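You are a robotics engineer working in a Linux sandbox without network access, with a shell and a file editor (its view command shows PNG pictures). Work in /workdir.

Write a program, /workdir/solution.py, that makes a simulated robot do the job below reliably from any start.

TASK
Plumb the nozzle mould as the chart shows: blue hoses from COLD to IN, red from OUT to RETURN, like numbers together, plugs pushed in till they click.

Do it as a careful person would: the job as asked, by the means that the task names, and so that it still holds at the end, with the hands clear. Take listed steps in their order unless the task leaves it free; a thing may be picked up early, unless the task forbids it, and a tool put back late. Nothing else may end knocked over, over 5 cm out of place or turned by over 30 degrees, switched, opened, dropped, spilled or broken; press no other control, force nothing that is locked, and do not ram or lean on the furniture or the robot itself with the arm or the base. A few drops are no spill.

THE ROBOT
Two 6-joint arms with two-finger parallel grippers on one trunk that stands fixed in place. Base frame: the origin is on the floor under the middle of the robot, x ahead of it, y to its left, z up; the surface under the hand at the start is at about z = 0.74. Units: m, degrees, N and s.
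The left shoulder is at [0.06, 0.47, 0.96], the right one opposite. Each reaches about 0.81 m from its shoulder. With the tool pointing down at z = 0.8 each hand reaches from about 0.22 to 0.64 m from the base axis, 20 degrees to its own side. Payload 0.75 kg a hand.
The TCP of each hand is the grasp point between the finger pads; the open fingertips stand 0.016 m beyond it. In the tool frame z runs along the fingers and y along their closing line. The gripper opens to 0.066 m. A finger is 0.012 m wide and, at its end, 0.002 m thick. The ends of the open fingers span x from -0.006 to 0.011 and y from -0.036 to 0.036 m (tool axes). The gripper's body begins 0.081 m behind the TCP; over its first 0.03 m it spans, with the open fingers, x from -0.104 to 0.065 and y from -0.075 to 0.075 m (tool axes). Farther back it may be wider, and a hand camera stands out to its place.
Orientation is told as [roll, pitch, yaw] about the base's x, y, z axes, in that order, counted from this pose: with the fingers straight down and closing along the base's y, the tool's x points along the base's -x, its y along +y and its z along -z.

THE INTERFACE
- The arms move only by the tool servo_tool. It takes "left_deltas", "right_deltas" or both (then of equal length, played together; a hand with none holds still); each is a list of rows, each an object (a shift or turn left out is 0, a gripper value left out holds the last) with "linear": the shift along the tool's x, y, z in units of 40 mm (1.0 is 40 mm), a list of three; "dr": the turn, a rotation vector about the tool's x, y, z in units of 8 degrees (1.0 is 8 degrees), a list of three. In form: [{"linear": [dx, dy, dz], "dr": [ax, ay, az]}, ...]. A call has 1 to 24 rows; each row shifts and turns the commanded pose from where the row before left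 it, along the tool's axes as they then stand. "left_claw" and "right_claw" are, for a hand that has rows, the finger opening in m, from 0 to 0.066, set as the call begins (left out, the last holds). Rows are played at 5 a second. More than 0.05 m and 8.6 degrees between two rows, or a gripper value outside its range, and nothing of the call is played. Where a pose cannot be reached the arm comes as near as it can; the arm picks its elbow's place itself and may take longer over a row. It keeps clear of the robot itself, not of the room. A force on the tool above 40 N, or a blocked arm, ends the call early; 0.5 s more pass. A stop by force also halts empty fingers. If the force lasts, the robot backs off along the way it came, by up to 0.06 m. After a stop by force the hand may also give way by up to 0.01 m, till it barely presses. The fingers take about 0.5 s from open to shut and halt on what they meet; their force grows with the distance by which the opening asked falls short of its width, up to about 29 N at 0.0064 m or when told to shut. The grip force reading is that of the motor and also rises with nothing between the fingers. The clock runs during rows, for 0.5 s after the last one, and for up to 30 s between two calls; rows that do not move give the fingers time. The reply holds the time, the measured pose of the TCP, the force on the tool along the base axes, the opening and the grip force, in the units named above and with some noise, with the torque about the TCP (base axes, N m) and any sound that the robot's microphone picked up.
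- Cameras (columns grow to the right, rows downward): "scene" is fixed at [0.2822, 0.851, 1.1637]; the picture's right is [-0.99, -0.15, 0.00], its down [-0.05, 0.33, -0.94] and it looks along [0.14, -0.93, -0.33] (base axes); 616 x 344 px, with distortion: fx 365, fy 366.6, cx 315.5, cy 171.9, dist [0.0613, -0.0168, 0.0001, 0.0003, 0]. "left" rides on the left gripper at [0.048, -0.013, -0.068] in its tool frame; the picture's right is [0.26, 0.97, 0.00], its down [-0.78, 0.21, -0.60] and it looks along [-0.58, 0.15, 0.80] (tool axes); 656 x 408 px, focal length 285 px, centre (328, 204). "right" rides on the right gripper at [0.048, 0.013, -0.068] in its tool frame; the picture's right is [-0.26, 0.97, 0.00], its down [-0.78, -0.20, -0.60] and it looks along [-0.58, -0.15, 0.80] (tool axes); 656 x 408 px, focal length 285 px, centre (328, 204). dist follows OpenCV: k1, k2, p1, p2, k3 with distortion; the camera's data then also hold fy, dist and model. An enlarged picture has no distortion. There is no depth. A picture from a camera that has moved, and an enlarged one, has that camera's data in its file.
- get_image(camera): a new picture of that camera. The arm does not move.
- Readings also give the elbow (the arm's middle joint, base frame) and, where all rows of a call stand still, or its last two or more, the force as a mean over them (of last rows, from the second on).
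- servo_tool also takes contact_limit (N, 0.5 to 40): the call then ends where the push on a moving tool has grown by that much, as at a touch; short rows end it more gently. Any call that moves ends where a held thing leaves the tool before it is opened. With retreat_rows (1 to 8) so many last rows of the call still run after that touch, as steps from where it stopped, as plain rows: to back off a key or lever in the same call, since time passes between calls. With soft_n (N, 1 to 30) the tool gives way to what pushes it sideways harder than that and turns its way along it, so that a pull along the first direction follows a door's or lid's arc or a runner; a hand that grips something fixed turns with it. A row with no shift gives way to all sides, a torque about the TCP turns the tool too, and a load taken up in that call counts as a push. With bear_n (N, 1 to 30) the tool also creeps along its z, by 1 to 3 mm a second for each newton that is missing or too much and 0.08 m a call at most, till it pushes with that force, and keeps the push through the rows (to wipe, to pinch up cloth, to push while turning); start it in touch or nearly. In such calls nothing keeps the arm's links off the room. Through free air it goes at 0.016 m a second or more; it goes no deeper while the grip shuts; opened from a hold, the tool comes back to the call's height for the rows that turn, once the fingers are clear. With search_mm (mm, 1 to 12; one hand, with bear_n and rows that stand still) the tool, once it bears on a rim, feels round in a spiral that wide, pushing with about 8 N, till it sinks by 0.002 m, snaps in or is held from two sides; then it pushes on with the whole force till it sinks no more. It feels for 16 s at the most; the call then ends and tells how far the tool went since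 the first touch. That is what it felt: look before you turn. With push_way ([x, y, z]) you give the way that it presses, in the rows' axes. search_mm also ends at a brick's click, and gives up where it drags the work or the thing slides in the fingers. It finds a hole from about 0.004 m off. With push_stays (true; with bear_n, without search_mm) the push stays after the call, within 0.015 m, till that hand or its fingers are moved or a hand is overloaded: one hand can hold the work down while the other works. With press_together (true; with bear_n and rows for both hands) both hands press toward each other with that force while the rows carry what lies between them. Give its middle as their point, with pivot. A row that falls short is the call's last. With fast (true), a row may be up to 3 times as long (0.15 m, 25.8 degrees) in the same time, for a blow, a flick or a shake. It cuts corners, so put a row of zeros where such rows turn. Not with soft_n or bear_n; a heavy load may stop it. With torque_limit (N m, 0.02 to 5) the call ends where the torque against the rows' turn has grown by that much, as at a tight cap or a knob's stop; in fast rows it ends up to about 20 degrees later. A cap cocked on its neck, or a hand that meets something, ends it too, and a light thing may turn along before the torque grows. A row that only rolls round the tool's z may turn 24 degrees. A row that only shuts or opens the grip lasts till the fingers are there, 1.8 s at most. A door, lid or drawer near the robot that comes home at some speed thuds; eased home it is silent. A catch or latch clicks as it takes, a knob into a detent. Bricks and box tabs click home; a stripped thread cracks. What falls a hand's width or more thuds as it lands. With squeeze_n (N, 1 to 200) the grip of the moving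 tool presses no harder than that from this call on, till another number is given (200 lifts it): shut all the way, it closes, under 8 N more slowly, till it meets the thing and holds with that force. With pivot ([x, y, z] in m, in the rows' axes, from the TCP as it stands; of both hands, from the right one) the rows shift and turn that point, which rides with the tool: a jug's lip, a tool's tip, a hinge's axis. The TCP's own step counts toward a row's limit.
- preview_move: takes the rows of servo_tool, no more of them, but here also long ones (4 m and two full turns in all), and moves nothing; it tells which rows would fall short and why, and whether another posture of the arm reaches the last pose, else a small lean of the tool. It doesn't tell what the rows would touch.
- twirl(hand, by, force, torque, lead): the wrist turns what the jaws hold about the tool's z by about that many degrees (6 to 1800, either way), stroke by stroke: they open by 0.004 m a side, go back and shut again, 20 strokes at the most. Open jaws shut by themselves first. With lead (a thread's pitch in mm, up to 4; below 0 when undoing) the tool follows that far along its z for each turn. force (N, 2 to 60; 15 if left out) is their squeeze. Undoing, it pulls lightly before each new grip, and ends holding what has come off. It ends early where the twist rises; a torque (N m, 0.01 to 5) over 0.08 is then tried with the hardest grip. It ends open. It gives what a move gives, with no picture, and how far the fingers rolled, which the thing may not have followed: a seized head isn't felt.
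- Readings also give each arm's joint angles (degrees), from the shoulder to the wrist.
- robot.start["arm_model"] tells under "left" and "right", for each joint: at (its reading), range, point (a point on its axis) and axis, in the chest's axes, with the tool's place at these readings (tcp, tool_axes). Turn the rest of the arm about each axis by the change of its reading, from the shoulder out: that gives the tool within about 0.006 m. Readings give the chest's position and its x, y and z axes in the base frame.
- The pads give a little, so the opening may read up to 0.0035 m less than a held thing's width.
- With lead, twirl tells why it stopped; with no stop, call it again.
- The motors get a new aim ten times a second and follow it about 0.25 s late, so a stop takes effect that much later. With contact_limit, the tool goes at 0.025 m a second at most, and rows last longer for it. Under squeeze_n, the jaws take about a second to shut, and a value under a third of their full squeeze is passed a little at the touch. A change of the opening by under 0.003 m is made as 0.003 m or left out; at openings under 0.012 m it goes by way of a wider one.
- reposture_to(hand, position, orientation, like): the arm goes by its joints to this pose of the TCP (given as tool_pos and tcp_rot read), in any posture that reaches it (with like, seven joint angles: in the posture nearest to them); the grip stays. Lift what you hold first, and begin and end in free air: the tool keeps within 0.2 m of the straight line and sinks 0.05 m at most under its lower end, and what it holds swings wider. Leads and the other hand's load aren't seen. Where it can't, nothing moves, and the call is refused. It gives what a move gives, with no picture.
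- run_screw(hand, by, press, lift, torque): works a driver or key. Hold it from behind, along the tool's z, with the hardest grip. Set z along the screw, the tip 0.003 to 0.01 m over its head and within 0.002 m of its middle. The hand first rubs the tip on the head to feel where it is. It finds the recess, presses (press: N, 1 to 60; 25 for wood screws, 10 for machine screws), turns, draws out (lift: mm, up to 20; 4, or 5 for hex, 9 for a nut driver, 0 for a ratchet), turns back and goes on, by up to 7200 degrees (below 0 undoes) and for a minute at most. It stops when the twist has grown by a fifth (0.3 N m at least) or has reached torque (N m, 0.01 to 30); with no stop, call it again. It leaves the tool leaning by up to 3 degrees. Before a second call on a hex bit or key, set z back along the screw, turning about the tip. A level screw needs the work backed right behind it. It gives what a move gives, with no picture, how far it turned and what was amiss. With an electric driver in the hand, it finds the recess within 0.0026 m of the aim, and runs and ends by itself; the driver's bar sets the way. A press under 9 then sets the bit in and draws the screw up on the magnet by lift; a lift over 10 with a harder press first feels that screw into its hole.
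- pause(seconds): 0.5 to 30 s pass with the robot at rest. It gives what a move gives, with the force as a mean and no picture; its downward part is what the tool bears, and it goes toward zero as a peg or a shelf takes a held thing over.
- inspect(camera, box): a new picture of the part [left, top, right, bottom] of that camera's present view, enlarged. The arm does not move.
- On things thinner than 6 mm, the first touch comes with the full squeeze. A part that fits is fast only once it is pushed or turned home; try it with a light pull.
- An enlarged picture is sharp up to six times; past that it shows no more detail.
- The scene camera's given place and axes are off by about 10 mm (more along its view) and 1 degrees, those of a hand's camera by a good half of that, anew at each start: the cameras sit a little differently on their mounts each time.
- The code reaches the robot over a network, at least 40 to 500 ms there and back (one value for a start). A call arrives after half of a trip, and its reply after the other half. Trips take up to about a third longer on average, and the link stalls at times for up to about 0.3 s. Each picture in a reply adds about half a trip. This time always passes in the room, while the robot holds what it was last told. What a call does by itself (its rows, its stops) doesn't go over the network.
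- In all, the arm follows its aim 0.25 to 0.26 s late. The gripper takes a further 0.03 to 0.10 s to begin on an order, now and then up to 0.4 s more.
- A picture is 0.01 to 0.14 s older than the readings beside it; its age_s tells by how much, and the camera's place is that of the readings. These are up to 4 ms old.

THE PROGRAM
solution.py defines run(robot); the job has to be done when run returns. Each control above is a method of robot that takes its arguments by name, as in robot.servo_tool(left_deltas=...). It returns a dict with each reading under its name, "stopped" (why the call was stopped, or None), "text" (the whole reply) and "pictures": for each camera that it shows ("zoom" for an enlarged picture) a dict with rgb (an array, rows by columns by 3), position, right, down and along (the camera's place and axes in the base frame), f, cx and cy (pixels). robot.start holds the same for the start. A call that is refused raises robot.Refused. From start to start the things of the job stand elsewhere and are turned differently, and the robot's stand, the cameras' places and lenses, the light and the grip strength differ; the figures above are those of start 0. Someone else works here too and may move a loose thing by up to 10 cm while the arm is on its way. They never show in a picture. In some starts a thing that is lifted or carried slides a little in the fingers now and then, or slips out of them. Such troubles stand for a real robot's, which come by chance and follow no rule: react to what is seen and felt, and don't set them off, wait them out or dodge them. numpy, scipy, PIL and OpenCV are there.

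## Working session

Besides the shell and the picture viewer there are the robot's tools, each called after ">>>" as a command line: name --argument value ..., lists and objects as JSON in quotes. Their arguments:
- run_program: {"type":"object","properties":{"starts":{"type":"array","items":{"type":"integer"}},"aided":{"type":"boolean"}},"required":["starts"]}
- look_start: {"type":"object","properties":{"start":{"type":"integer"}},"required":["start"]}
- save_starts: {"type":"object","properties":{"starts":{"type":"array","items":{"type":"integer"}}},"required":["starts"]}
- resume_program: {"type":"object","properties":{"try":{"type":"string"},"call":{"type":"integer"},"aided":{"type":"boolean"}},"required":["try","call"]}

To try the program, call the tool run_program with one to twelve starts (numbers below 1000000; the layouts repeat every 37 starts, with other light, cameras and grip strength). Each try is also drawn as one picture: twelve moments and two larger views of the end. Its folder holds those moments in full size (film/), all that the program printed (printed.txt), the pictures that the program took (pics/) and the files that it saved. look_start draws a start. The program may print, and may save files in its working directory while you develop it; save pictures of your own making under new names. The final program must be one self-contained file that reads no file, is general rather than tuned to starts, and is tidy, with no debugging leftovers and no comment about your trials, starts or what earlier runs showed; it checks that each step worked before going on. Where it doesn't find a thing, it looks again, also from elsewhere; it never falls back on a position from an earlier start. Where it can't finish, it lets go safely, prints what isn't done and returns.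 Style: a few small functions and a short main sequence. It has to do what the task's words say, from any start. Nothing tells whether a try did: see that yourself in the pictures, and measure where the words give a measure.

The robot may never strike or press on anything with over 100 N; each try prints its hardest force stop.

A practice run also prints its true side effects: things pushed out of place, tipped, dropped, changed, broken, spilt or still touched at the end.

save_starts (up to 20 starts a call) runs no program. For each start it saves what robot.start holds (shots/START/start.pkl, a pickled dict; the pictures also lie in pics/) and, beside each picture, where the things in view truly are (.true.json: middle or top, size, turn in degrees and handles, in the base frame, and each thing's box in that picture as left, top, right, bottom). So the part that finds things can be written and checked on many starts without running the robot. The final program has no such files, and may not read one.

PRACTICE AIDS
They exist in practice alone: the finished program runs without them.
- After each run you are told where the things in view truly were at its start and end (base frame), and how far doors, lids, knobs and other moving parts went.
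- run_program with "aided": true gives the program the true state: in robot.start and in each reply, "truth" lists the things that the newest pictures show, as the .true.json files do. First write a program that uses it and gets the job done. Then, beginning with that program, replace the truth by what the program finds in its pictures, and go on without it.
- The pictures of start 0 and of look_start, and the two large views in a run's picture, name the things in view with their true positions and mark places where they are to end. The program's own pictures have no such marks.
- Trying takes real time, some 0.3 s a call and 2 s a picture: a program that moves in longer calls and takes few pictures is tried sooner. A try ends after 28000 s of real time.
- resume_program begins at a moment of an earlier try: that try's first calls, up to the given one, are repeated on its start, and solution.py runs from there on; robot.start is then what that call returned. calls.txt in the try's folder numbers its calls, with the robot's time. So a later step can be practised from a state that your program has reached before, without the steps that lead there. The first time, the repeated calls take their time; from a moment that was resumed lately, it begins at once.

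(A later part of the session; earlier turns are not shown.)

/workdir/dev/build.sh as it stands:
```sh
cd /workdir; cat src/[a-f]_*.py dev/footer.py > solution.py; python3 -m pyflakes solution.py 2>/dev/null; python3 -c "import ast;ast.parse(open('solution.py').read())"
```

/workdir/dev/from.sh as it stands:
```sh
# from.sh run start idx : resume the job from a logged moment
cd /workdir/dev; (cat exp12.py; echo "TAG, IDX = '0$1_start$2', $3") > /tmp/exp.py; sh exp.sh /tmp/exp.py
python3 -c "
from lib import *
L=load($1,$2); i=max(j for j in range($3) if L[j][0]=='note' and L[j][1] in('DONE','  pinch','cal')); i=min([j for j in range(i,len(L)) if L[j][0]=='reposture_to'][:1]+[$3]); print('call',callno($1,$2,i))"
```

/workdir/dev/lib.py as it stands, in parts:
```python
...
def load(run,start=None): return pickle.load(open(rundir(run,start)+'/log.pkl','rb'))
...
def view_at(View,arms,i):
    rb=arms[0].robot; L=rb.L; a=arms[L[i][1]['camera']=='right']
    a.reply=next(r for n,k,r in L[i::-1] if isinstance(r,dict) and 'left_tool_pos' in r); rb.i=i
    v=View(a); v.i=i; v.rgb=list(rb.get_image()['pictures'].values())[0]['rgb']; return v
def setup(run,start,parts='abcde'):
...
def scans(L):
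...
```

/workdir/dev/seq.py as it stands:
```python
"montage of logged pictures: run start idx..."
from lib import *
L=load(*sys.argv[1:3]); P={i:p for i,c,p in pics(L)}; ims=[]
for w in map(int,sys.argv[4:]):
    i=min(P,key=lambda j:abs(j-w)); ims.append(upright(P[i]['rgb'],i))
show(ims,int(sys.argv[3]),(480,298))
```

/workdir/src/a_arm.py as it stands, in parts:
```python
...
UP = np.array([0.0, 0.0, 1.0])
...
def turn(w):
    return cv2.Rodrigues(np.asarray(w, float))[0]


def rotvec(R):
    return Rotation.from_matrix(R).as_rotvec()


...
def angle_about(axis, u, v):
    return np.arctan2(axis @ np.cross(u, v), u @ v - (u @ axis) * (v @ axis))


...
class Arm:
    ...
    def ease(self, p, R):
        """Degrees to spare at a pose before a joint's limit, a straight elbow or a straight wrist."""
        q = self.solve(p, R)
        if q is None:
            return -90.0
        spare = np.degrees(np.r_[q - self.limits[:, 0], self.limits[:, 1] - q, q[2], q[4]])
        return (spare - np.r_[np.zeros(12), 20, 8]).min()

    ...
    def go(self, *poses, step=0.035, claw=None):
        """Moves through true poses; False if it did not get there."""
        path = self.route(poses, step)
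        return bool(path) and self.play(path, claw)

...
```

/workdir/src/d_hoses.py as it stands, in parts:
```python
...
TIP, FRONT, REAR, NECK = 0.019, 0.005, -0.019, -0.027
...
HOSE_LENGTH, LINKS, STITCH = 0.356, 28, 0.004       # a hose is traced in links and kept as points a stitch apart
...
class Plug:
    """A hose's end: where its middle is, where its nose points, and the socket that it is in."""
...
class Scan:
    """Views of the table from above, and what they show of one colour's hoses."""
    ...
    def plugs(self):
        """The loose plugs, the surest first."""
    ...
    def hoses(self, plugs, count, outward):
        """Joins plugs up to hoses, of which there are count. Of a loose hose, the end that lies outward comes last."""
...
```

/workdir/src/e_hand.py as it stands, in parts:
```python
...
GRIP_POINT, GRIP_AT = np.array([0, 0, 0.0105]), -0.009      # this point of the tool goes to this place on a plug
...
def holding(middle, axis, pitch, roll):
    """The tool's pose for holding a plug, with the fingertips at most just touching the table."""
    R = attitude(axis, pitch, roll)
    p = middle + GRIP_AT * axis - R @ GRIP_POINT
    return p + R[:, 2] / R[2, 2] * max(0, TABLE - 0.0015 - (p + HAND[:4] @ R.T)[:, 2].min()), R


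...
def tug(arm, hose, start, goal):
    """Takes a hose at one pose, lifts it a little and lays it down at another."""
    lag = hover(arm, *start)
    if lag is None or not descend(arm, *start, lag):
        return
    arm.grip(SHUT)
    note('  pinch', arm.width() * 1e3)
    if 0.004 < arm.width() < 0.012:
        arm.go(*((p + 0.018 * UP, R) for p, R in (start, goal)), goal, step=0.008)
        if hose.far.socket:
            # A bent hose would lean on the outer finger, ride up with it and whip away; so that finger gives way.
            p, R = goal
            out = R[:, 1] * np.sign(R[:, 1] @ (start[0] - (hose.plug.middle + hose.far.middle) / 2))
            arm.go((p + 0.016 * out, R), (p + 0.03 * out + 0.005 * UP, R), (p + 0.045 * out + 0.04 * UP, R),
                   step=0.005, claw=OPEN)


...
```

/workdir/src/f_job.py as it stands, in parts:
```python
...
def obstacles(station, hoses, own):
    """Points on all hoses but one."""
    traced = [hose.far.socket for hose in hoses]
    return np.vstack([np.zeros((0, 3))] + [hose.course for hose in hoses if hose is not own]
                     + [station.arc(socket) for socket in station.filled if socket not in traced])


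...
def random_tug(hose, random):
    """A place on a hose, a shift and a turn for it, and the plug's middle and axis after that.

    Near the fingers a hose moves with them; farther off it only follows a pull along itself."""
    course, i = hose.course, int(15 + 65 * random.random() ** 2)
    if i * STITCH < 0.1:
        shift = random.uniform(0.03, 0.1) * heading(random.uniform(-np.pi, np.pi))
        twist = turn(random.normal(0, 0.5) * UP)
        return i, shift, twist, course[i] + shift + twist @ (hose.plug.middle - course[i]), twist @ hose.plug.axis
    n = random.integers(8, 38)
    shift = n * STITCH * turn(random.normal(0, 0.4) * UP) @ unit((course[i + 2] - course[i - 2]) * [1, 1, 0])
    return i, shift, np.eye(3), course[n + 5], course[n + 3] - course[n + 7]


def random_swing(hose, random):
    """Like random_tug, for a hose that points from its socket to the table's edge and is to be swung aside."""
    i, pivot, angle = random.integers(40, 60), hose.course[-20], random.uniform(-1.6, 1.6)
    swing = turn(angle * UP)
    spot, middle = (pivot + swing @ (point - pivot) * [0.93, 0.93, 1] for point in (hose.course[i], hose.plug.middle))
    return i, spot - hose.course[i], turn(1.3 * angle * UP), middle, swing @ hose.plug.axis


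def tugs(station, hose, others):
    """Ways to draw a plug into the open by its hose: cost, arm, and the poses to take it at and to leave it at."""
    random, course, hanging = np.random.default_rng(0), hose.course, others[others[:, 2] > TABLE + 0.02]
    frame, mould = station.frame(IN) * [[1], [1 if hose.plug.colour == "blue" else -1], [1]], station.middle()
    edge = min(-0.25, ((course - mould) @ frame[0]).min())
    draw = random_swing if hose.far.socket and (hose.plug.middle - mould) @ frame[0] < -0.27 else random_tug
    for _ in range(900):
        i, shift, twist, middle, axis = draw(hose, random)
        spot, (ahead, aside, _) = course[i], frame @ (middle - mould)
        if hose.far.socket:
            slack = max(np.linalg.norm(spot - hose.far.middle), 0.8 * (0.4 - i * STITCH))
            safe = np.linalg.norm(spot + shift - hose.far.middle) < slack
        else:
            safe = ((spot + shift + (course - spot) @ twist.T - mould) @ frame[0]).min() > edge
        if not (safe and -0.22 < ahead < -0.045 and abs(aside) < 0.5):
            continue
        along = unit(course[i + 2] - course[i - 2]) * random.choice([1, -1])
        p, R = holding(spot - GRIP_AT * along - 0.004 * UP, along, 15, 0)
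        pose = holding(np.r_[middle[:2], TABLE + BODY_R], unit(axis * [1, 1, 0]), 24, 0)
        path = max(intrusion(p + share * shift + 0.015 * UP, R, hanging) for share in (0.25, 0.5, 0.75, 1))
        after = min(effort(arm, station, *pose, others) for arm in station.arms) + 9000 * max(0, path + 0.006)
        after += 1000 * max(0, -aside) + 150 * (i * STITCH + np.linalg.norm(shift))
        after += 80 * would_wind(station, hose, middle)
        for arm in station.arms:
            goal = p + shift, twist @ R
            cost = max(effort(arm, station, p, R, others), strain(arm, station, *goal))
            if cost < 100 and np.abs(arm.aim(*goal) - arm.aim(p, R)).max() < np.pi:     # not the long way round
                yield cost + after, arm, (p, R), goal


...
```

```bash
cd /workdir; python3 - <<'E'
f='src/f_job.py'; s=open(f).read()
a=s.index('def random_swing'); b=s.index('def tugs')
s=s[:a]+'''def random_swing(hose, random):
    """Like random_tug, for a hose that points from its socket over the table's edge: bends it into an even arc."""
    course, i, bend = hose.course, random.integers(28, 60), random.choice([1, -1]) * random.uniform(5.5, 7)
    ways = np.array([turn(bend * STITCH * k * UP) @ -hose.far.axis for k in range(len(course) - 11)])
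    arc = (hose.far.middle + NECK * hose.far.axis + 0.97 * STITCH * ways.cumsum(0))[::-1]
    twist = turn(angle_about(UP, course[i - 2] - course[i + 2], ways[-i]) * UP)
    return i, (arc[i] - course[i]) * [1, 1, 0], twist, arc[5], ways[-5]


'''+s[b:]
s=s.replace("n = random.integers(8, 38)","n = random.integers(8, 31 if hose.far.socket else 38)")
open(f,'w').write(s)
E
sh dev/from.sh 36 47 880
```

```text
call 591
```

>>> resume_program --try "036_start47" --call 591

```text
start 47: the program ran to its end; ended at 2308 s after 656 calls; force stops 2, the hardest at 42 N; side effects: none; picture: runs/041_start47/film.png
truly, at the start (base frame, m): blue hose middle [0.246, -0.027, 0.743]; blue hose plug middle [0.293, 0.154, 0.748], turned -43.0 degrees; blue hose plug middle [0.329, -0.195, 0.748], turned -125.0 degrees; blue hose middle [0.394, 0.118, 0.748]; blue hose plug middle [0.415, 0.296, 0.748], turned -40.0 degrees; blue hose plug middle [0.518, -0.014, 0.748], turned -105.0 degrees; blue hose middle [0.415, 0.052, 0.745]; blue hose plug middle [0.453, 0.235, 0.748], turned -39.0 degrees; blue hose plug middle [0.512, -0.104, 0.748], turned -116.0 degrees; red hose middle [0.363, -0.442, 0.747]; red hose plug middle [0.461, -0.281, 0.748], turned -59.0 degrees; red hose plug middle [0.396, -0.625, 0.748], turned -141.0 degrees; red hose middle [0.258, -0.33, 0.744]; red hose plug middle [0.288, -0.15, 0.758], turned -42.0 degrees; red hose plug middle [0.366, -0.476, 0.748], turned -112.0 degrees; red hose middle [0.403, -0.312, 0.745]
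truly, at the end (base frame, m): blue hose middle [0.453, 0.075, 0.782]; blue hose plug middle [0.545, 0.2, 0.79], turned -90.0 degrees; blue hose plug middle [0.545, -0.048, 0.79], turned -89.0 degrees; blue hose middle [0.453, -0.014, 0.778]; blue hose plug middle [0.545, 0.11, 0.79], turned -90.0 degrees; blue hose plug middle [0.545, -0.138, 0.79], turned -90.0 degrees; blue hose middle [0.454, 0.031, 0.774]; blue hose plug middle [0.545, 0.155, 0.79], turned -90.0 degrees; blue hose plug middle [0.544, -0.093, 0.79], turned -90.0 degrees; red hose middle [0.452, -0.395, 0.78]; red hose plug middle [0.545, -0.273, 0.79], turned -89.0 degrees; red hose plug middle [0.545, -0.52, 0.79], turned -91.0 degrees; red hose middle [0.356, -0.248, 0.766]; red hose plug middle [0.544, -0.183, 0.79], turned -88.0 degrees; red hose plug middle [0.216, -0.341, 0.68], turned 168.0 degrees; red hose middle [0.454, -0.351, 0.776]
Not done: no plug has clicked into RETURN 1.
calls 812 real 732 cpu 237
```

```bash
cd /workdir; grep -v "plugs\|glide" runs/041_start47/notes.txt | cut -c1-150 | awk 'NR>4' | grep -v "scan red 1" | head -50; cd dev; python3 seq.py 41 47 3 12 68 70 121 123 180
```

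```text
47 TUG 53 right [ 347.5 -210.2  787.5] [ 20.8 -47.6   0. ] [ 0.   0.  35.3]
53   down [0.1 1.8 0.3]
55   pinch 5.4
100 TUG 72 right [ 352.9 -232.4  783.2] [ 15.2 -25.9   0. ] [-0.   0.  28.6]
108   down [-1.9  0.5 -0.5]
110   pinch 5.4
155 TUG 113 right [ 358.  -234.3  783.3] [ 16.8 -20.    0. ] [-0.   0.  26.5]
163   down [-1.1  0.3 -1.2]
165   pinch 5.7
210 TUG 69 right [ 345.  -243.8  779.6] [ 17.5 -24.5   0. ] [ 0.  0. 32.]
218   down [-0.5 -0.4 -0.2]
220   pinch 5.4
265 TUG 97 right [ 347.1 -247.5  780.1] [ 16.  -20.7   0. ] [ 0.  -0.  29.8]
275   down [-0.3 -0.8 -0.9]
277   pinch 5.4
322 TUG 51 right [ 337.7 -255.2  780.1] [ 21.6 -19.7   0. ] [ 0.   0.  32.3]
328   down [-1.   0.1  0.6]
330   pinch 5.8999999999999995
375 TUG 119 right [ 362.  -242.7  778.1] [ 10.6 -14.8   0. ] [ 0.  -0.  26.5]
381   down [-2.  -1.7 -1.4]
383   pinch 4.6
428 TUG 114 right [ 337.5 -255.4  779.5] [ 19.7 -23.2   0. ] [ 0.   0.  33.6]
434   down [-0.6  1.2 -0.3]
436   pinch 5.7
518 TUG 166 right [ 362.  -243.6  782.5] [ 12.8 -10.9   0. ] [ 0.   0.  23.5]
524   down [-0.7 -0.5  0.3]
526   pinch 5.8999999999999995
571 TUG 349 right [ 277.7 -294.4  765.6] [ 63.5 278.8   0. ] [  -0.    -0.  -117.6]
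579   down [ 0.3 -1.   0.7]
581   pinch 5.7
627 TUG 266 right [321.2  -8.2 756.7] [20.5  2.7  0. ] [ -0.   -0.  -29.1]
638   down [-0.8  0.3  3.1]
641   pinch 6.5
686 TUG 171 right [330.8  11.4 756.9] [  12.5 -119.4    0. ] [0. 0. 0.]
693   down [-0.8 -0.4  3. ]
696   pinch 6.5
741 TUG 61 right [ 341.3 -134.7  781.2] [  21.3 -131.2    0. ] [ 0.   0.  77.8]
747   down [0.  1.3 1. ]
749   pinch 5.4
795 TUG 253 right [ 358.9 -234.8  782.2] [ 14.  -22.5   0. ] [ 0.  -0.  27.9]
803   down [-0.4  0.2  0.5]
805   pinch 5.7
```

View /workdir/view/a.png

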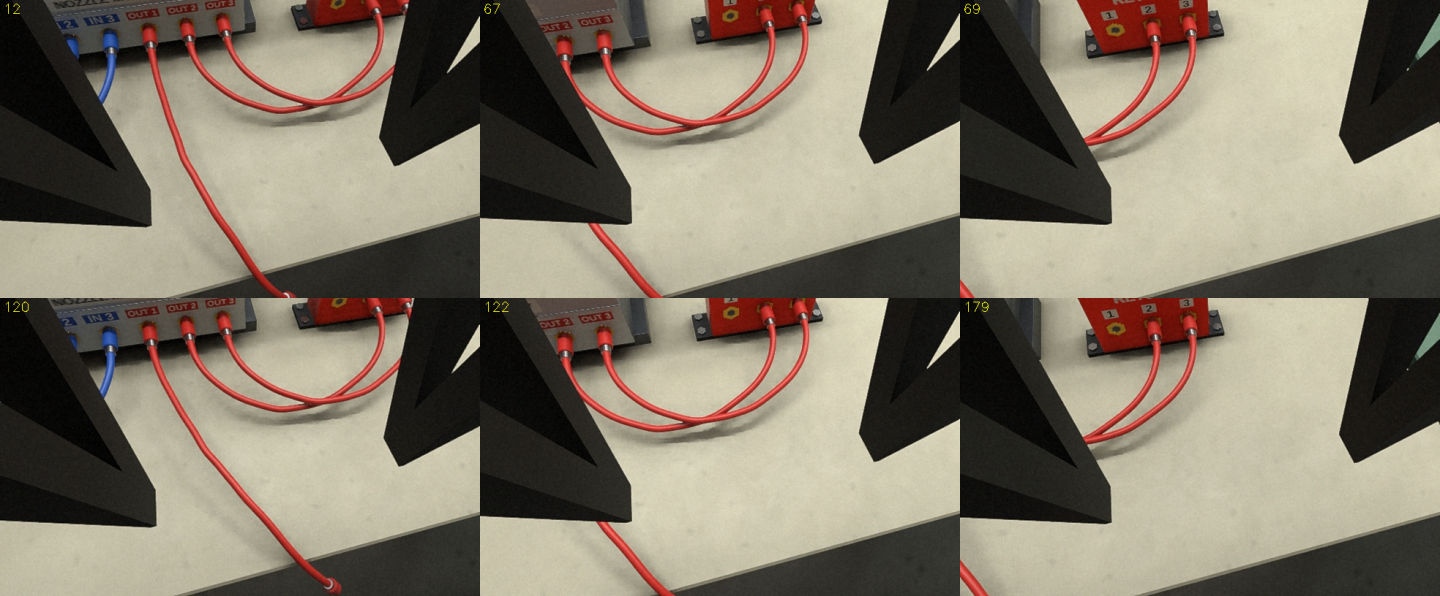

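```bash
cd /workdir/dev; cat t20.py; cat t28.py | head -60
```

```text
"plan offline from a logged scan"
from lib import *
run,start=sys.argv[1:3]; ns,L,arms,st=setup(run,start,'abcdef'); ns['REC']=types.SimpleNamespace(log=[]); ns['note']=lambda *a:print('  ',*a); globals().update(ns); ims=[]
use=[int(a) for a in sys.argv[3].split(',')]
for want in map(int,sys.argv[4:]):
    i,idx=min(scans(L),key=lambda s:abs(s[0]-want)); col=L[i][2][0]
    st.filled={}
    for n,k,r in L[:i]:
        if n=='note' and k=='MOVE': sock=r[2]
        if n=='note' and k=='DONE' and r[0]: st.filled[sock]=True
    V=[view_at(View,arms,j) for j in idx]; sc=Scan(V,col,st); t0=time.time()
    P=[Plug(col,m,a,s) for m,a,s in L[i+1][2][0] if s]+sc.plugs(); inner=1 if col=='blue' else 2
    H=list(sc.hoses(P,sum((inner^1,n) not in st.filled for n in range(3)),np.array([0,1 if col=='blue' else -1,0])))
    free=[(inner,n) for n in range(3) if (inner,n) not in st.filled]
    opts=[(h,s) for h in H for s in free if not h.far.socket] if free else [(h,partner(h.far.socket)) for h in H if h.far.socket]
    t1=time.time(); F=foresight(st,opts); best={}
    for (h,s),f in zip(opts,F):
        o=obstacles(st,H,h); c=min(holds(st,h.plug,s,o),key=lambda c:c[0],default=None)
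        print('    ',(h.plug.middle*1e3).round(),'hidden'*h.plug.hidden,s,'burial',round(f),'doubt',round(h.doubt),'under',h.under,'intr',round(1e3*intrusion(*holding(h.plug.middle,h.plug.axis,24,0),o)),c and (round(c[0]),c[1][0].hand,c[1][1:]))
        if c and not h.plug.hidden: best[h]=1
    t2=time.time(); T=[]
    for h in dict(opts):
        if h not in best: 
            tg=sorted(tugs(st,h,obstacles(st,H,h)),key=lambda t:t[0]); T+=tg[:1]
            for c,a,s,g in tg[:2]: print('    tug',len(tg),round(c),a.hand,(s[0]*1e3).round(),((g[0]-s[0])*1e3).round(),np.degrees(rotvec(g[1]@s[1].T)).round())
    print('   times',round(t1-t0,1),round(t2-t1,1),round(time.time()-t2,1))
    for v in [V[u] for u in use]:
        im=v.rgb.copy(); line=lambda pts,c,w=1: cv2.polylines(im,[np.int32(v.pixel(np.array(pts))*16)],False,c,w,cv2.LINE_AA,4)
        for h,c in zip(H,((255,255,0),(0,255,0),(255,0,255),(0,255,255))): line(h.course,c); cv2.circle(im,tuple(np.int32(v.pixel(h.plug.middle)).tolist()),4,(0,0,0) if h.plug.hidden else (255,255,255),-1)
        for s in st.filled: line(st.arc(s),(255,255,255))
        for c,a,s,g in T:
            p,q=(x[0]+x[1]@GRIP_POINT for x in (s,g)); line([p,q],(0,0,0),2); cv2.circle(im,tuple(np.int32(v.pixel(p)).tolist()),4,(0,255,0),-1)
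        ims.append(upright(im,f'{start} {i}'))
show(ims,len(use))
"what the planner would now decide on the logged scans"
from lib import *
H=pickle.load(open('H.pkl','rb')); cur=None; diff=0; tot=0
for n,o in enumerate(H):
    if not o['next'] or (n+1<len(H) and H[n+1]['next'] and H[n+1]['next'][0]==o['next'][0] and H[n+1]['s']==o['s']): continue
    if cur!=(o['run'],o['s']): cur=(o['run'],o['s']); ns,L,arms,st=setup(*cur,'abcdef'); globals().update(ns)
    group=[p for p in H[max(0,n-1):n+1] if (p['run'],p['s'])==cur and p['next'] and p['next'][0]==o['next'][0]]
    st.filled=o['filled']; hoses=[]
    for p in group:
        for h in p['hoses']:
            x=Hose.__new__(Hose); x.plug,x.far=Plug(**h['plug']),Plug(**h['far']); x.course,x.doubt,x.under=h['course'],h['doubt'],h['under']; hoses.append(x)
    inner=sum(s[0] in(1,2) for s in st.filled)<6; rows=(1,2) if inner else (0,) if o['col']=='blue' else (3,)
    if inner and len(sys.argv)>1: continue
    socks=[(r,k) for r in rows for k in range(3) if (r,k) not in st.filled]
    opts=[(h,s) for h in hoses for s in socks if h.plug.colour==COLOURS[s[0]] and h.far.socket==(None if inner else partner(s))]
    M=connections(st,hoses,opts,[]); w=[h.far.socket for h in dict(opts) if would_wind(st,h,h.plug.middle)]
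    q,kind,r=o['next']; tot+=1
    same=M and kind=='MOVE' and np.linalg.norm(M[0][1].plug.middle-r[1])<0.004
    if not same or w or M[0][0]>110: print(cur,o['i'],kind,r[2] if kind=='MOVE' else '',r[0],'->',M and (round(M[0][0]),M[0][2],'same' if same else ''),'wind',w,'stuck',sum(all(m[1] is not h for m in M) for h in dict(opts)))
print(tot)
```

```bash
cd /workdir; sed -i 's/random.integers(28, 60), random.choice/random.integers(22, 38), random.choice/' src/f_job.py; cd dev; cat > q.py <<'E'
from lib import *
run,start=41,47; ns,L,arms,st=setup(run,start,'abcdef'); globals().update(ns)
st.filled={(r,n):True for r in range(4) for n in range(3) if (r,n)!=(3,0)}
for want in (43,96,206):
    i,idx=min(scans(L),key=lambda s:abs(s[0]-want)); V=[view_at(View,arms,j) for j in idx]; sc=Scan(V,'red',st)
    P=[Plug('red',m,a,s) for m,a,s in L[i+1][2][0] if s]+sc.plugs()
    h=list(sc.hoses(P,1,np.array([0,-1,0])))[0]; o=obstacles(st,[h],h)
    print(len(h.course),(h.course[:70:5]*1e3).round().tolist())
    tg=sorted(tugs(st,h,o),key=lambda t:t[0])
    for c,a,s,g in tg[:4]+tg[-1:]: print('    tug',len(tg),round(c),a.hand,(s[0]*1e3).round(),((g[0]-s[0])*1e3).round(),np.degrees(rotvec(g[1]@s[1].T)).round(),round(a.ease(*s)),round(a.ease(*g)))
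E
python3 q.py; grep -h "out of reach\|short" -c ../runs/041_start47/calls.txt; python3 -c "
from lib import *
L=load(41,47)
for i,(n,k,r) in enumerate(L):
    if isinstance(r,dict) and r.get('stopped'): print(i,r['stopped'],r['right_tool_pos'])
    if n=='preview_move' and 'short' in r.get('text',''): print(i,r['text'][:200])
" | head -20
```

```text
113 [[201.0, -357.0, 744.0], [207.0, -338.0, 743.0], [213.0, -319.0, 743.0], [219.0, -300.0, 742.0], [227.0, -281.0, 743.0], [238.0, -265.0, 747.0], [252.0, -252.0, 752.0], [268.0, -243.0, 759.0], [286.0, -235.0, 766.0], [303.0, -227.0, 770.0], [322.0, -220.0, 775.0], [340.0, -213.0, 780.0], [358.0, -206.0, 782.0], [377.0, -201.0, 783.0]]
    tug 116 305 right [ 275. -240.  768.] [ 66. 208.   0.] [   0.   -0. -106.] 20 21
    tug 116 305 right [ 275. -240.  768.] [ 66. 208.   0.] [   0.   -0. -106.] 20 21
    tug 116 305 right [ 271. -241.  767.] [ 71. 214.   0.] [   0.   -0. -108.] 19 20
    tug 116 305 right [ 271. -241.  767.] [ 71. 214.   0.] [   0.   -0. -108.] 19 20
    tug 116 552 right [ 261. -246.  763.] [121. 249.   0.] [   0.   -0. -137.] 14 4
113 [[200.0, -383.0, 736.0], [208.0, -365.0, 739.0], [216.0, -347.0, 743.0], [224.0, -329.0, 746.0], [233.0, -312.0, 750.0], [245.0, -296.0, 753.0], [260.0, -284.0, 758.0], [277.0, -274.0, 761.0], [295.0, -265.0, 765.0], [311.0, -255.0, 769.0], [328.0, -246.0, 773.0], [346.0, -236.0, 776.0], [363.0, -227.0, 778.0], [381.0, -219.0, 780.0]]
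    tug 127 67 right [ 238. -305.  758.] [110. -86.   0.] [-0.  0. 49.] 4 21
    tug 127 69 right [ 238. -305.  758.] [115. -88.   0.] [-0.  0. 51.] 4 21
    tug 127 69 right [ 238. -305.  758.] [115. -88.   0.] [-0.  0. 51.] 4 21
    tug 127 71 right [ 238. -305.  758.] [121. -90.   0.] [-0. -0. 53.] 4 21
    tug 127 601 right [ 238. -305.  758.] [150. 345.   0.] [   0.    0. -175.] 4 4
113 [[177.0, -370.0, 737.0], [190.0, -355.0, 739.0], [204.0, -341.0, 741.0], [217.0, -326.0, 743.0], [232.0, -313.0, 745.0], [248.0, -301.0, 748.0], [263.0, -290.0, 754.0], [279.0, -281.0, 761.0], [296.0, -271.0, 767.0], [313.0, -261.0, 770.0], [330.0, -251.0, 772.0], [348.0, -242.0, 774.0], [365.0, -233.0, 775.0], [383.0, -224.0, 776.0]]
    tug 115 333 right [ 275. -283.  766.] [ 64. 262.   0.] [  -0.    0. -116.] 9 18
    tug 115 334 right [ 279. -281.  767.] [ 61. 257.   0.] [  -0.    0. -115.] 9 18
    tug 115 334 right [ 275. -283.  766.] [ 68. 265.   0.] [   0.    0. -118.] 9 17
    tug 115 334 right [ 269. -287.  763.] [ 71. 274.   0.] [  -0.    0. -119.] 9 16
    tug 115 555 right [ 285. -277.  770.] [ 93. 265.   0.] [   0.   -0. -133.] 7 12
0
643 stopped in row 2 (right hand): the force on the tool passed its limit at 40 N (the readings are from after the stop); the commanded pose is now the measured one [0.3267, -0.0039, 0.7559]
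698 stopped in row 2 (right hand): the force on the tool passed its limit at 42 N (the readings are from after the stop); the commanded pose is now the measured one [0.3265, -0.1113, 0.7553]
```

```bash
cd /workdir; python3 - <<'E'
def sub(f,*pairs):
    s=open(f).read()
    for a,b in pairs:
        assert a in s,(f,a)
        s=s.replace(a,b)
    open(f,'w').write(s)
sub('src/f_job.py',("p, R = holding(spot - GRIP_AT * along - 0.004 * UP, along, 15, 0)","p, R = holding(spot - GRIP_AT * along - 0.004 * UP, along, -10 if draw is random_swing else 15, 0)"))
sub('src/e_hand.py',('''        arm.go(*((p + 0.018 * UP, R) for p, R in (start, goal)), goal, step=0.008)
        if hose.far.socket:
            # A bent hose would lean on the outer finger, ride up with it and whip away; so that finger gives way.
            p, R = goal
''','''        p, R = goal[0] + 0.005 * UP, goal[1]
        arm.go((start[0] + 0.018 * UP, start[1]), (goal[0] + 0.018 * UP, R), (p, R), step=0.008)
        if hose.far.socket:
            # A bent hose would lean on the outer finger, ride up with it and whip away; so that finger gives way.
'''))
E
cd dev; python3 q.py
```

```text
113 [[201.0, -357.0, 744.0], [207.0, -338.0, 743.0], [213.0, -319.0, 743.0], [219.0, -300.0, 742.0], [227.0, -281.0, 743.0], [238.0, -265.0, 747.0], [252.0, -252.0, 752.0], [268.0, -243.0, 759.0], [286.0, -235.0, 766.0], [303.0, -227.0, 770.0], [322.0, -220.0, 775.0], [340.0, -213.0, 780.0], [358.0, -206.0, 782.0], [377.0, -201.0, 783.0]]
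    tug 410 41 right [ 231. -274.  754.] [ 112. -115.    0.] [-0. -0. 43.] 16 19
    tug 410 41 right [ 231. -274.  754.] [ 115. -116.    0.] [-0. -0. 44.] 16 19
    tug 410 43 right [ 231. -274.  754.] [ 121. -119.    0.] [-0. -0. 47.] 16 20
    tug 410 45 right [ 235. -268.  755.] [ 107. -115.    0.] [-0. -0. 46.] 13 19
    tug 410 557 right [ 267. -243.  766.] [112. 238.   0.] [  -0.    0. -131.] 11 3
113 [[200.0, -383.0, 736.0], [208.0, -365.0, 739.0], [216.0, -347.0, 743.0], [224.0, -329.0, 746.0], [233.0, -312.0, 750.0], [245.0, -296.0, 753.0], [260.0, -284.0, 758.0], [277.0, -274.0, 761.0], [295.0, -265.0, 765.0], [311.0, -255.0, 769.0], [328.0, -246.0, 773.0], [346.0, -236.0, 776.0], [363.0, -227.0, 778.0], [381.0, -219.0, 780.0]]
    tug 409 35 right [ 270. -278.  766.] [ 71. -70.   0.] [ 0.  0. 59.] 20 23
    tug 409 35 right [ 270. -278.  766.] [ 71. -70.   0.] [ 0.  0. 59.] 20 23
    tug 409 35 right [ 273. -276.  767.] [ 68. -68.   0.] [-0. -0. 58.] 21 23
    tug 409 35 right [ 284. -270.  769.] [ 58. -61.   0.] [ 0.  0. 55.] 22 24
    tug 409 558 right [ 263. -282.  765.] [125. 293.   0.] [  -0.   -0. -146.] 17 5
113 [[177.0, -370.0, 737.0], [190.0, -355.0, 739.0], [204.0, -341.0, 741.0], [217.0, -326.0, 743.0], [232.0, -313.0, 745.0], [248.0, -301.0, 748.0], [263.0, -290.0, 754.0], [279.0, -281.0, 761.0], [296.0, -271.0, 767.0], [313.0, -261.0, 770.0], [330.0, -251.0, 772.0], [348.0, -242.0, 774.0], [365.0, -233.0, 775.0], [383.0, -224.0, 776.0]]
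    tug 354 35 right [ 239. -307.  754.] [105. -82.   0.] [ 0. -0. 65.] 18 20
    tug 354 35 right [ 239. -307.  754.] [108. -83.   0.] [-0. -0. 66.] 18 20
    tug 354 37 right [ 239. -307.  754.] [114. -85.   0.] [ 0. -0. 68.] 18 20
    tug 354 40 right [ 242. -305.  754.] [110. -84.   0.] [ 0.  0. 68.] 16 20
    tug 354 550 right [ 278. -281.  767.] [ 97. 275.   0.] [  -0.    0. -134.] 7 3
```

```bash
cd /workdir; sed -i 's/random.integers(22, 38), random.choice/random.integers(30, 40), random.choice/' src/f_job.py; sh dev/from.sh 36 47 880
```

```text
call 591
```

>>> resume_program --try "036_start47" --call 591

```text
start 47: the program ran to its end; ended at 1473 s after 232 calls; force stops 0; side effects: none; picture: runs/042_start47/film.png
truly, at the start (base frame, m): blue hose middle [0.246, -0.027, 0.743]; blue hose plug middle [0.293, 0.154, 0.748], turned -43.0 degrees; blue hose plug middle [0.329, -0.195, 0.748], turned -125.0 degrees; blue hose middle [0.394, 0.118, 0.748]; blue hose plug middle [0.415, 0.296, 0.748], turned -40.0 degrees; blue hose plug middle [0.518, -0.014, 0.748], turned -105.0 degrees; blue hose middle [0.415, 0.052, 0.745]; blue hose plug middle [0.453, 0.235, 0.748], turned -39.0 degrees; blue hose plug middle [0.512, -0.104, 0.748], turned -116.0 degrees; red hose middle [0.363, -0.442, 0.747]; red hose plug middle [0.461, -0.281, 0.748], turned -59.0 degrees; red hose plug middle [0.396, -0.625, 0.748], turned -141.0 degrees; red hose middle [0.258, -0.33, 0.744]; red hose plug middle [0.288, -0.15, 0.758], turned -42.0 degrees; red hose plug middle [0.366, -0.476, 0.748], turned -112.0 degrees; red hose middle [0.403, -0.312, 0.745]
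truly, at the end (base frame, m): blue hose middle [0.453, 0.075, 0.782]; blue hose plug middle [0.545, 0.2, 0.79], turned -90.0 degrees; blue hose plug middle [0.545, -0.048, 0.79], turned -89.0 degrees; blue hose middle [0.453, -0.014, 0.778]; blue hose plug middle [0.545, 0.11, 0.79], turned -90.0 degrees; blue hose plug middle [0.545, -0.138, 0.79], turned -90.0 degrees; blue hose middle [0.454, 0.031, 0.774]; blue hose plug middle [0.545, 0.155, 0.79], turned -90.0 degrees; blue hose plug middle [0.544, -0.093, 0.79], turned -90.0 degrees; red hose middle [0.452, -0.395, 0.78]; red hose plug middle [0.545, -0.273, 0.79], turned -89.0 degrees; red hose plug middle [0.545, -0.52, 0.79], turned -91.0 degrees; red hose middle [0.452, -0.307, 0.784]; red hose plug middle [0.545, -0.183, 0.79], turned -90.0 degrees; red hose plug middle [0.544, -0.43, 0.79], turned -90.0 degrees; red hose middle [0.454, -0.351, 0.776]
calls 301 real 211 cpu 57
```

```bash
cd /workdir; grep -v "plugs\|glide\|push" runs/042_start47/notes.txt | cut -c1-150 | awk 'NR>4' | grep -v "scan red 1"; cd dev; python3 seq.py 42 47 3 12 66 121 123 176 231
```

```text
47 TUG 43 right [ 280.9 -236.9  770.7] [ 60.9 -87.7   0. ] [-0.  -0.  55.7]
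53   down [ 0.9  0.5 -0.7]
55   pinch 5.7
84 scan red 2 [(51, [(0, 1)]), (300, [(0, 0), (1, 1)])]
92 MOVE 11 [ 0.23  -0.421  0.746] (3, 0) right 30 -7 -24
97 hover 0.29 [ 5.  11.8 -1.8] [ 235.3 -409.   744.6]
98 DONE None
125 scan red 2 [(101, [(0, 1)]), (300, [(0, 0), (1, 1)])]
135 MOVE 13 [ 0.227 -0.431  0.758] (3, 0) right 35 -7 -24
140 hover 0.03 [-0.8  0.3  0.1] [ 226.3 -431.   758. ]
141 DONE None
168 scan red 2 [(104, [(0, 1)]), (300, [(0, 0), (1, 1)])]
178 MOVE 63 [ 0.227 -0.431  0.758] (3, 0) right 35 -7 -24
183 hover 0.05 [-2.   1.4  0.2] [ 225.3 -429.9  757.9]
184 DONE None
211 scan red 2 [(99, [(0, 1)]), (300, [(0, 0), (1, 1)])]
215 TUG 32 right [ 275.3 -342.   760.8] [ 66.9 -31.4   0. ] [ 0.   0.  48.1]
221   down [-0.5  0.4 -0.1]
223   pinch 5.8999999999999995
240 scan red 2 [(39, [(0, 1)]), (300, [(0, 0), (1, 1)])]
243 MOVE 2 [ 0.351 -0.458  0.747] (3, 0) right 20 0 0
247 hover 0.97 [0.8 0.  0.1] [ 351.3 -457.6  747.4]
253   down [-0.5 -0.2  1.7]
256   grip 14.6 32.6 [-7.7  0.7 15.2]
260 look 0.91 [ 0.9 -0.8 -1.3] [-0.5  0.1 -1.5]
261 socket 1.0 [-0.6 -0.1  0.2]
262 strain 20 6
270   enter [ 1.8 -0.6  0.4]
296 DONE home
```

View /workdir/view/a.png

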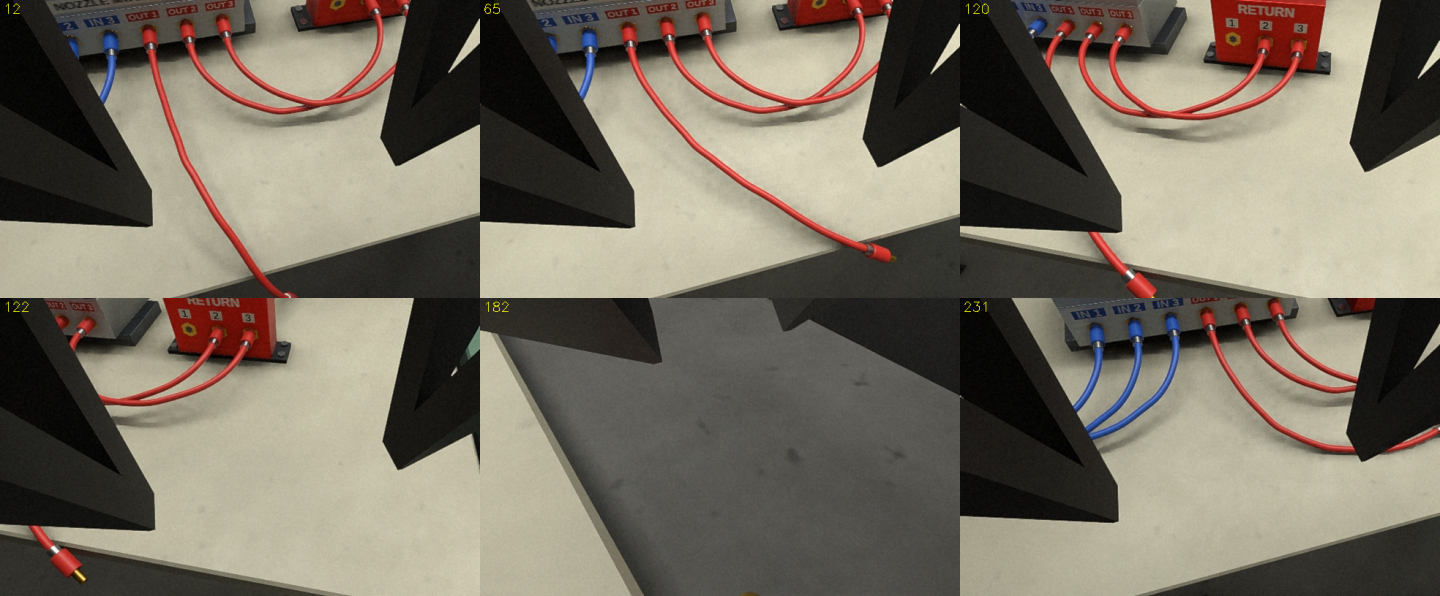

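```bash
cd /workdir; python3 - <<'E'
f='src/f_job.py'; s=open(f).read()
s=s.replace("random.uniform(5.5, 7)","random.uniform(6.5, 8)")
s=s.replace("    return i, (arc[i] - course[i]) * [1, 1, 0], twist, arc[5], ways[-5]\n","    return i, (arc[i] - course[i]) * [1, 1, 0], twist, arc[5] - 0.07 * hose.far.axis, ways[-25]     # it springs back\n")
open(f,'w').write(s)
E
sh dev/from.sh 36 47 880
```

```text
call 591
```

>>> resume_program --try "036_start47" --call 591

```text
start 47: the program ran to its end; ended at 1269 s after 91 calls; force stops 0; side effects: none; picture: runs/043_start47/film.png
truly, at the start (base frame, m): blue hose middle [0.246, -0.027, 0.743]; blue hose plug middle [0.293, 0.154, 0.748], turned -43.0 degrees; blue hose plug middle [0.329, -0.195, 0.748], turned -125.0 degrees; blue hose middle [0.394, 0.118, 0.748]; blue hose plug middle [0.415, 0.296, 0.748], turned -40.0 degrees; blue hose plug middle [0.518, -0.014, 0.748], turned -105.0 degrees; blue hose middle [0.415, 0.052, 0.745]; blue hose plug middle [0.453, 0.235, 0.748], turned -39.0 degrees; blue hose plug middle [0.512, -0.104, 0.748], turned -116.0 degrees; red hose middle [0.363, -0.442, 0.747]; red hose plug middle [0.461, -0.281, 0.748], turned -59.0 degrees; red hose plug middle [0.396, -0.625, 0.748], turned -141.0 degrees; red hose middle [0.258, -0.33, 0.744]; red hose plug middle [0.288, -0.15, 0.758], turned -42.0 degrees; red hose plug middle [0.366, -0.476, 0.748], turned -112.0 degrees; red hose middle [0.403, -0.312, 0.745]
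truly, at the end (base frame, m): blue hose middle [0.453, 0.075, 0.782]; blue hose plug middle [0.545, 0.2, 0.79], turned -90.0 degrees; blue hose plug middle [0.545, -0.048, 0.79], turned -89.0 degrees; blue hose middle [0.453, -0.014, 0.778]; blue hose plug middle [0.545, 0.11, 0.79], turned -90.0 degrees; blue hose plug middle [0.545, -0.138, 0.79], turned -90.0 degrees; blue hose middle [0.454, 0.031, 0.774]; blue hose plug middle [0.545, 0.155, 0.79], turned -90.0 degrees; blue hose plug middle [0.544, -0.093, 0.79], turned -90.0 degrees; red hose middle [0.453, -0.395, 0.778]; red hose plug middle [0.545, -0.273, 0.79], turned -89.0 degrees; red hose plug middle [0.545, -0.52, 0.79], turned -91.0 degrees; red hose middle [0.453, -0.307, 0.782]; red hose plug middle [0.545, -0.183, 0.79], turned -90.0 degrees; red hose plug middle [0.545, -0.43, 0.79], turned -89.0 degrees; red hose middle [0.454, -0.351, 0.775]
calls 129 real 115 cpu 35
```

```bash
cd /workdir; sh dev/build.sh; rm -rf dev/src_ctx8a; cp -r src dev/src_ctx8a; df -h /workdir | tail -1; du -sh runs
```

```text
/dev/vda        252G  9.8G   72G  12% /
8.0G	runs
```

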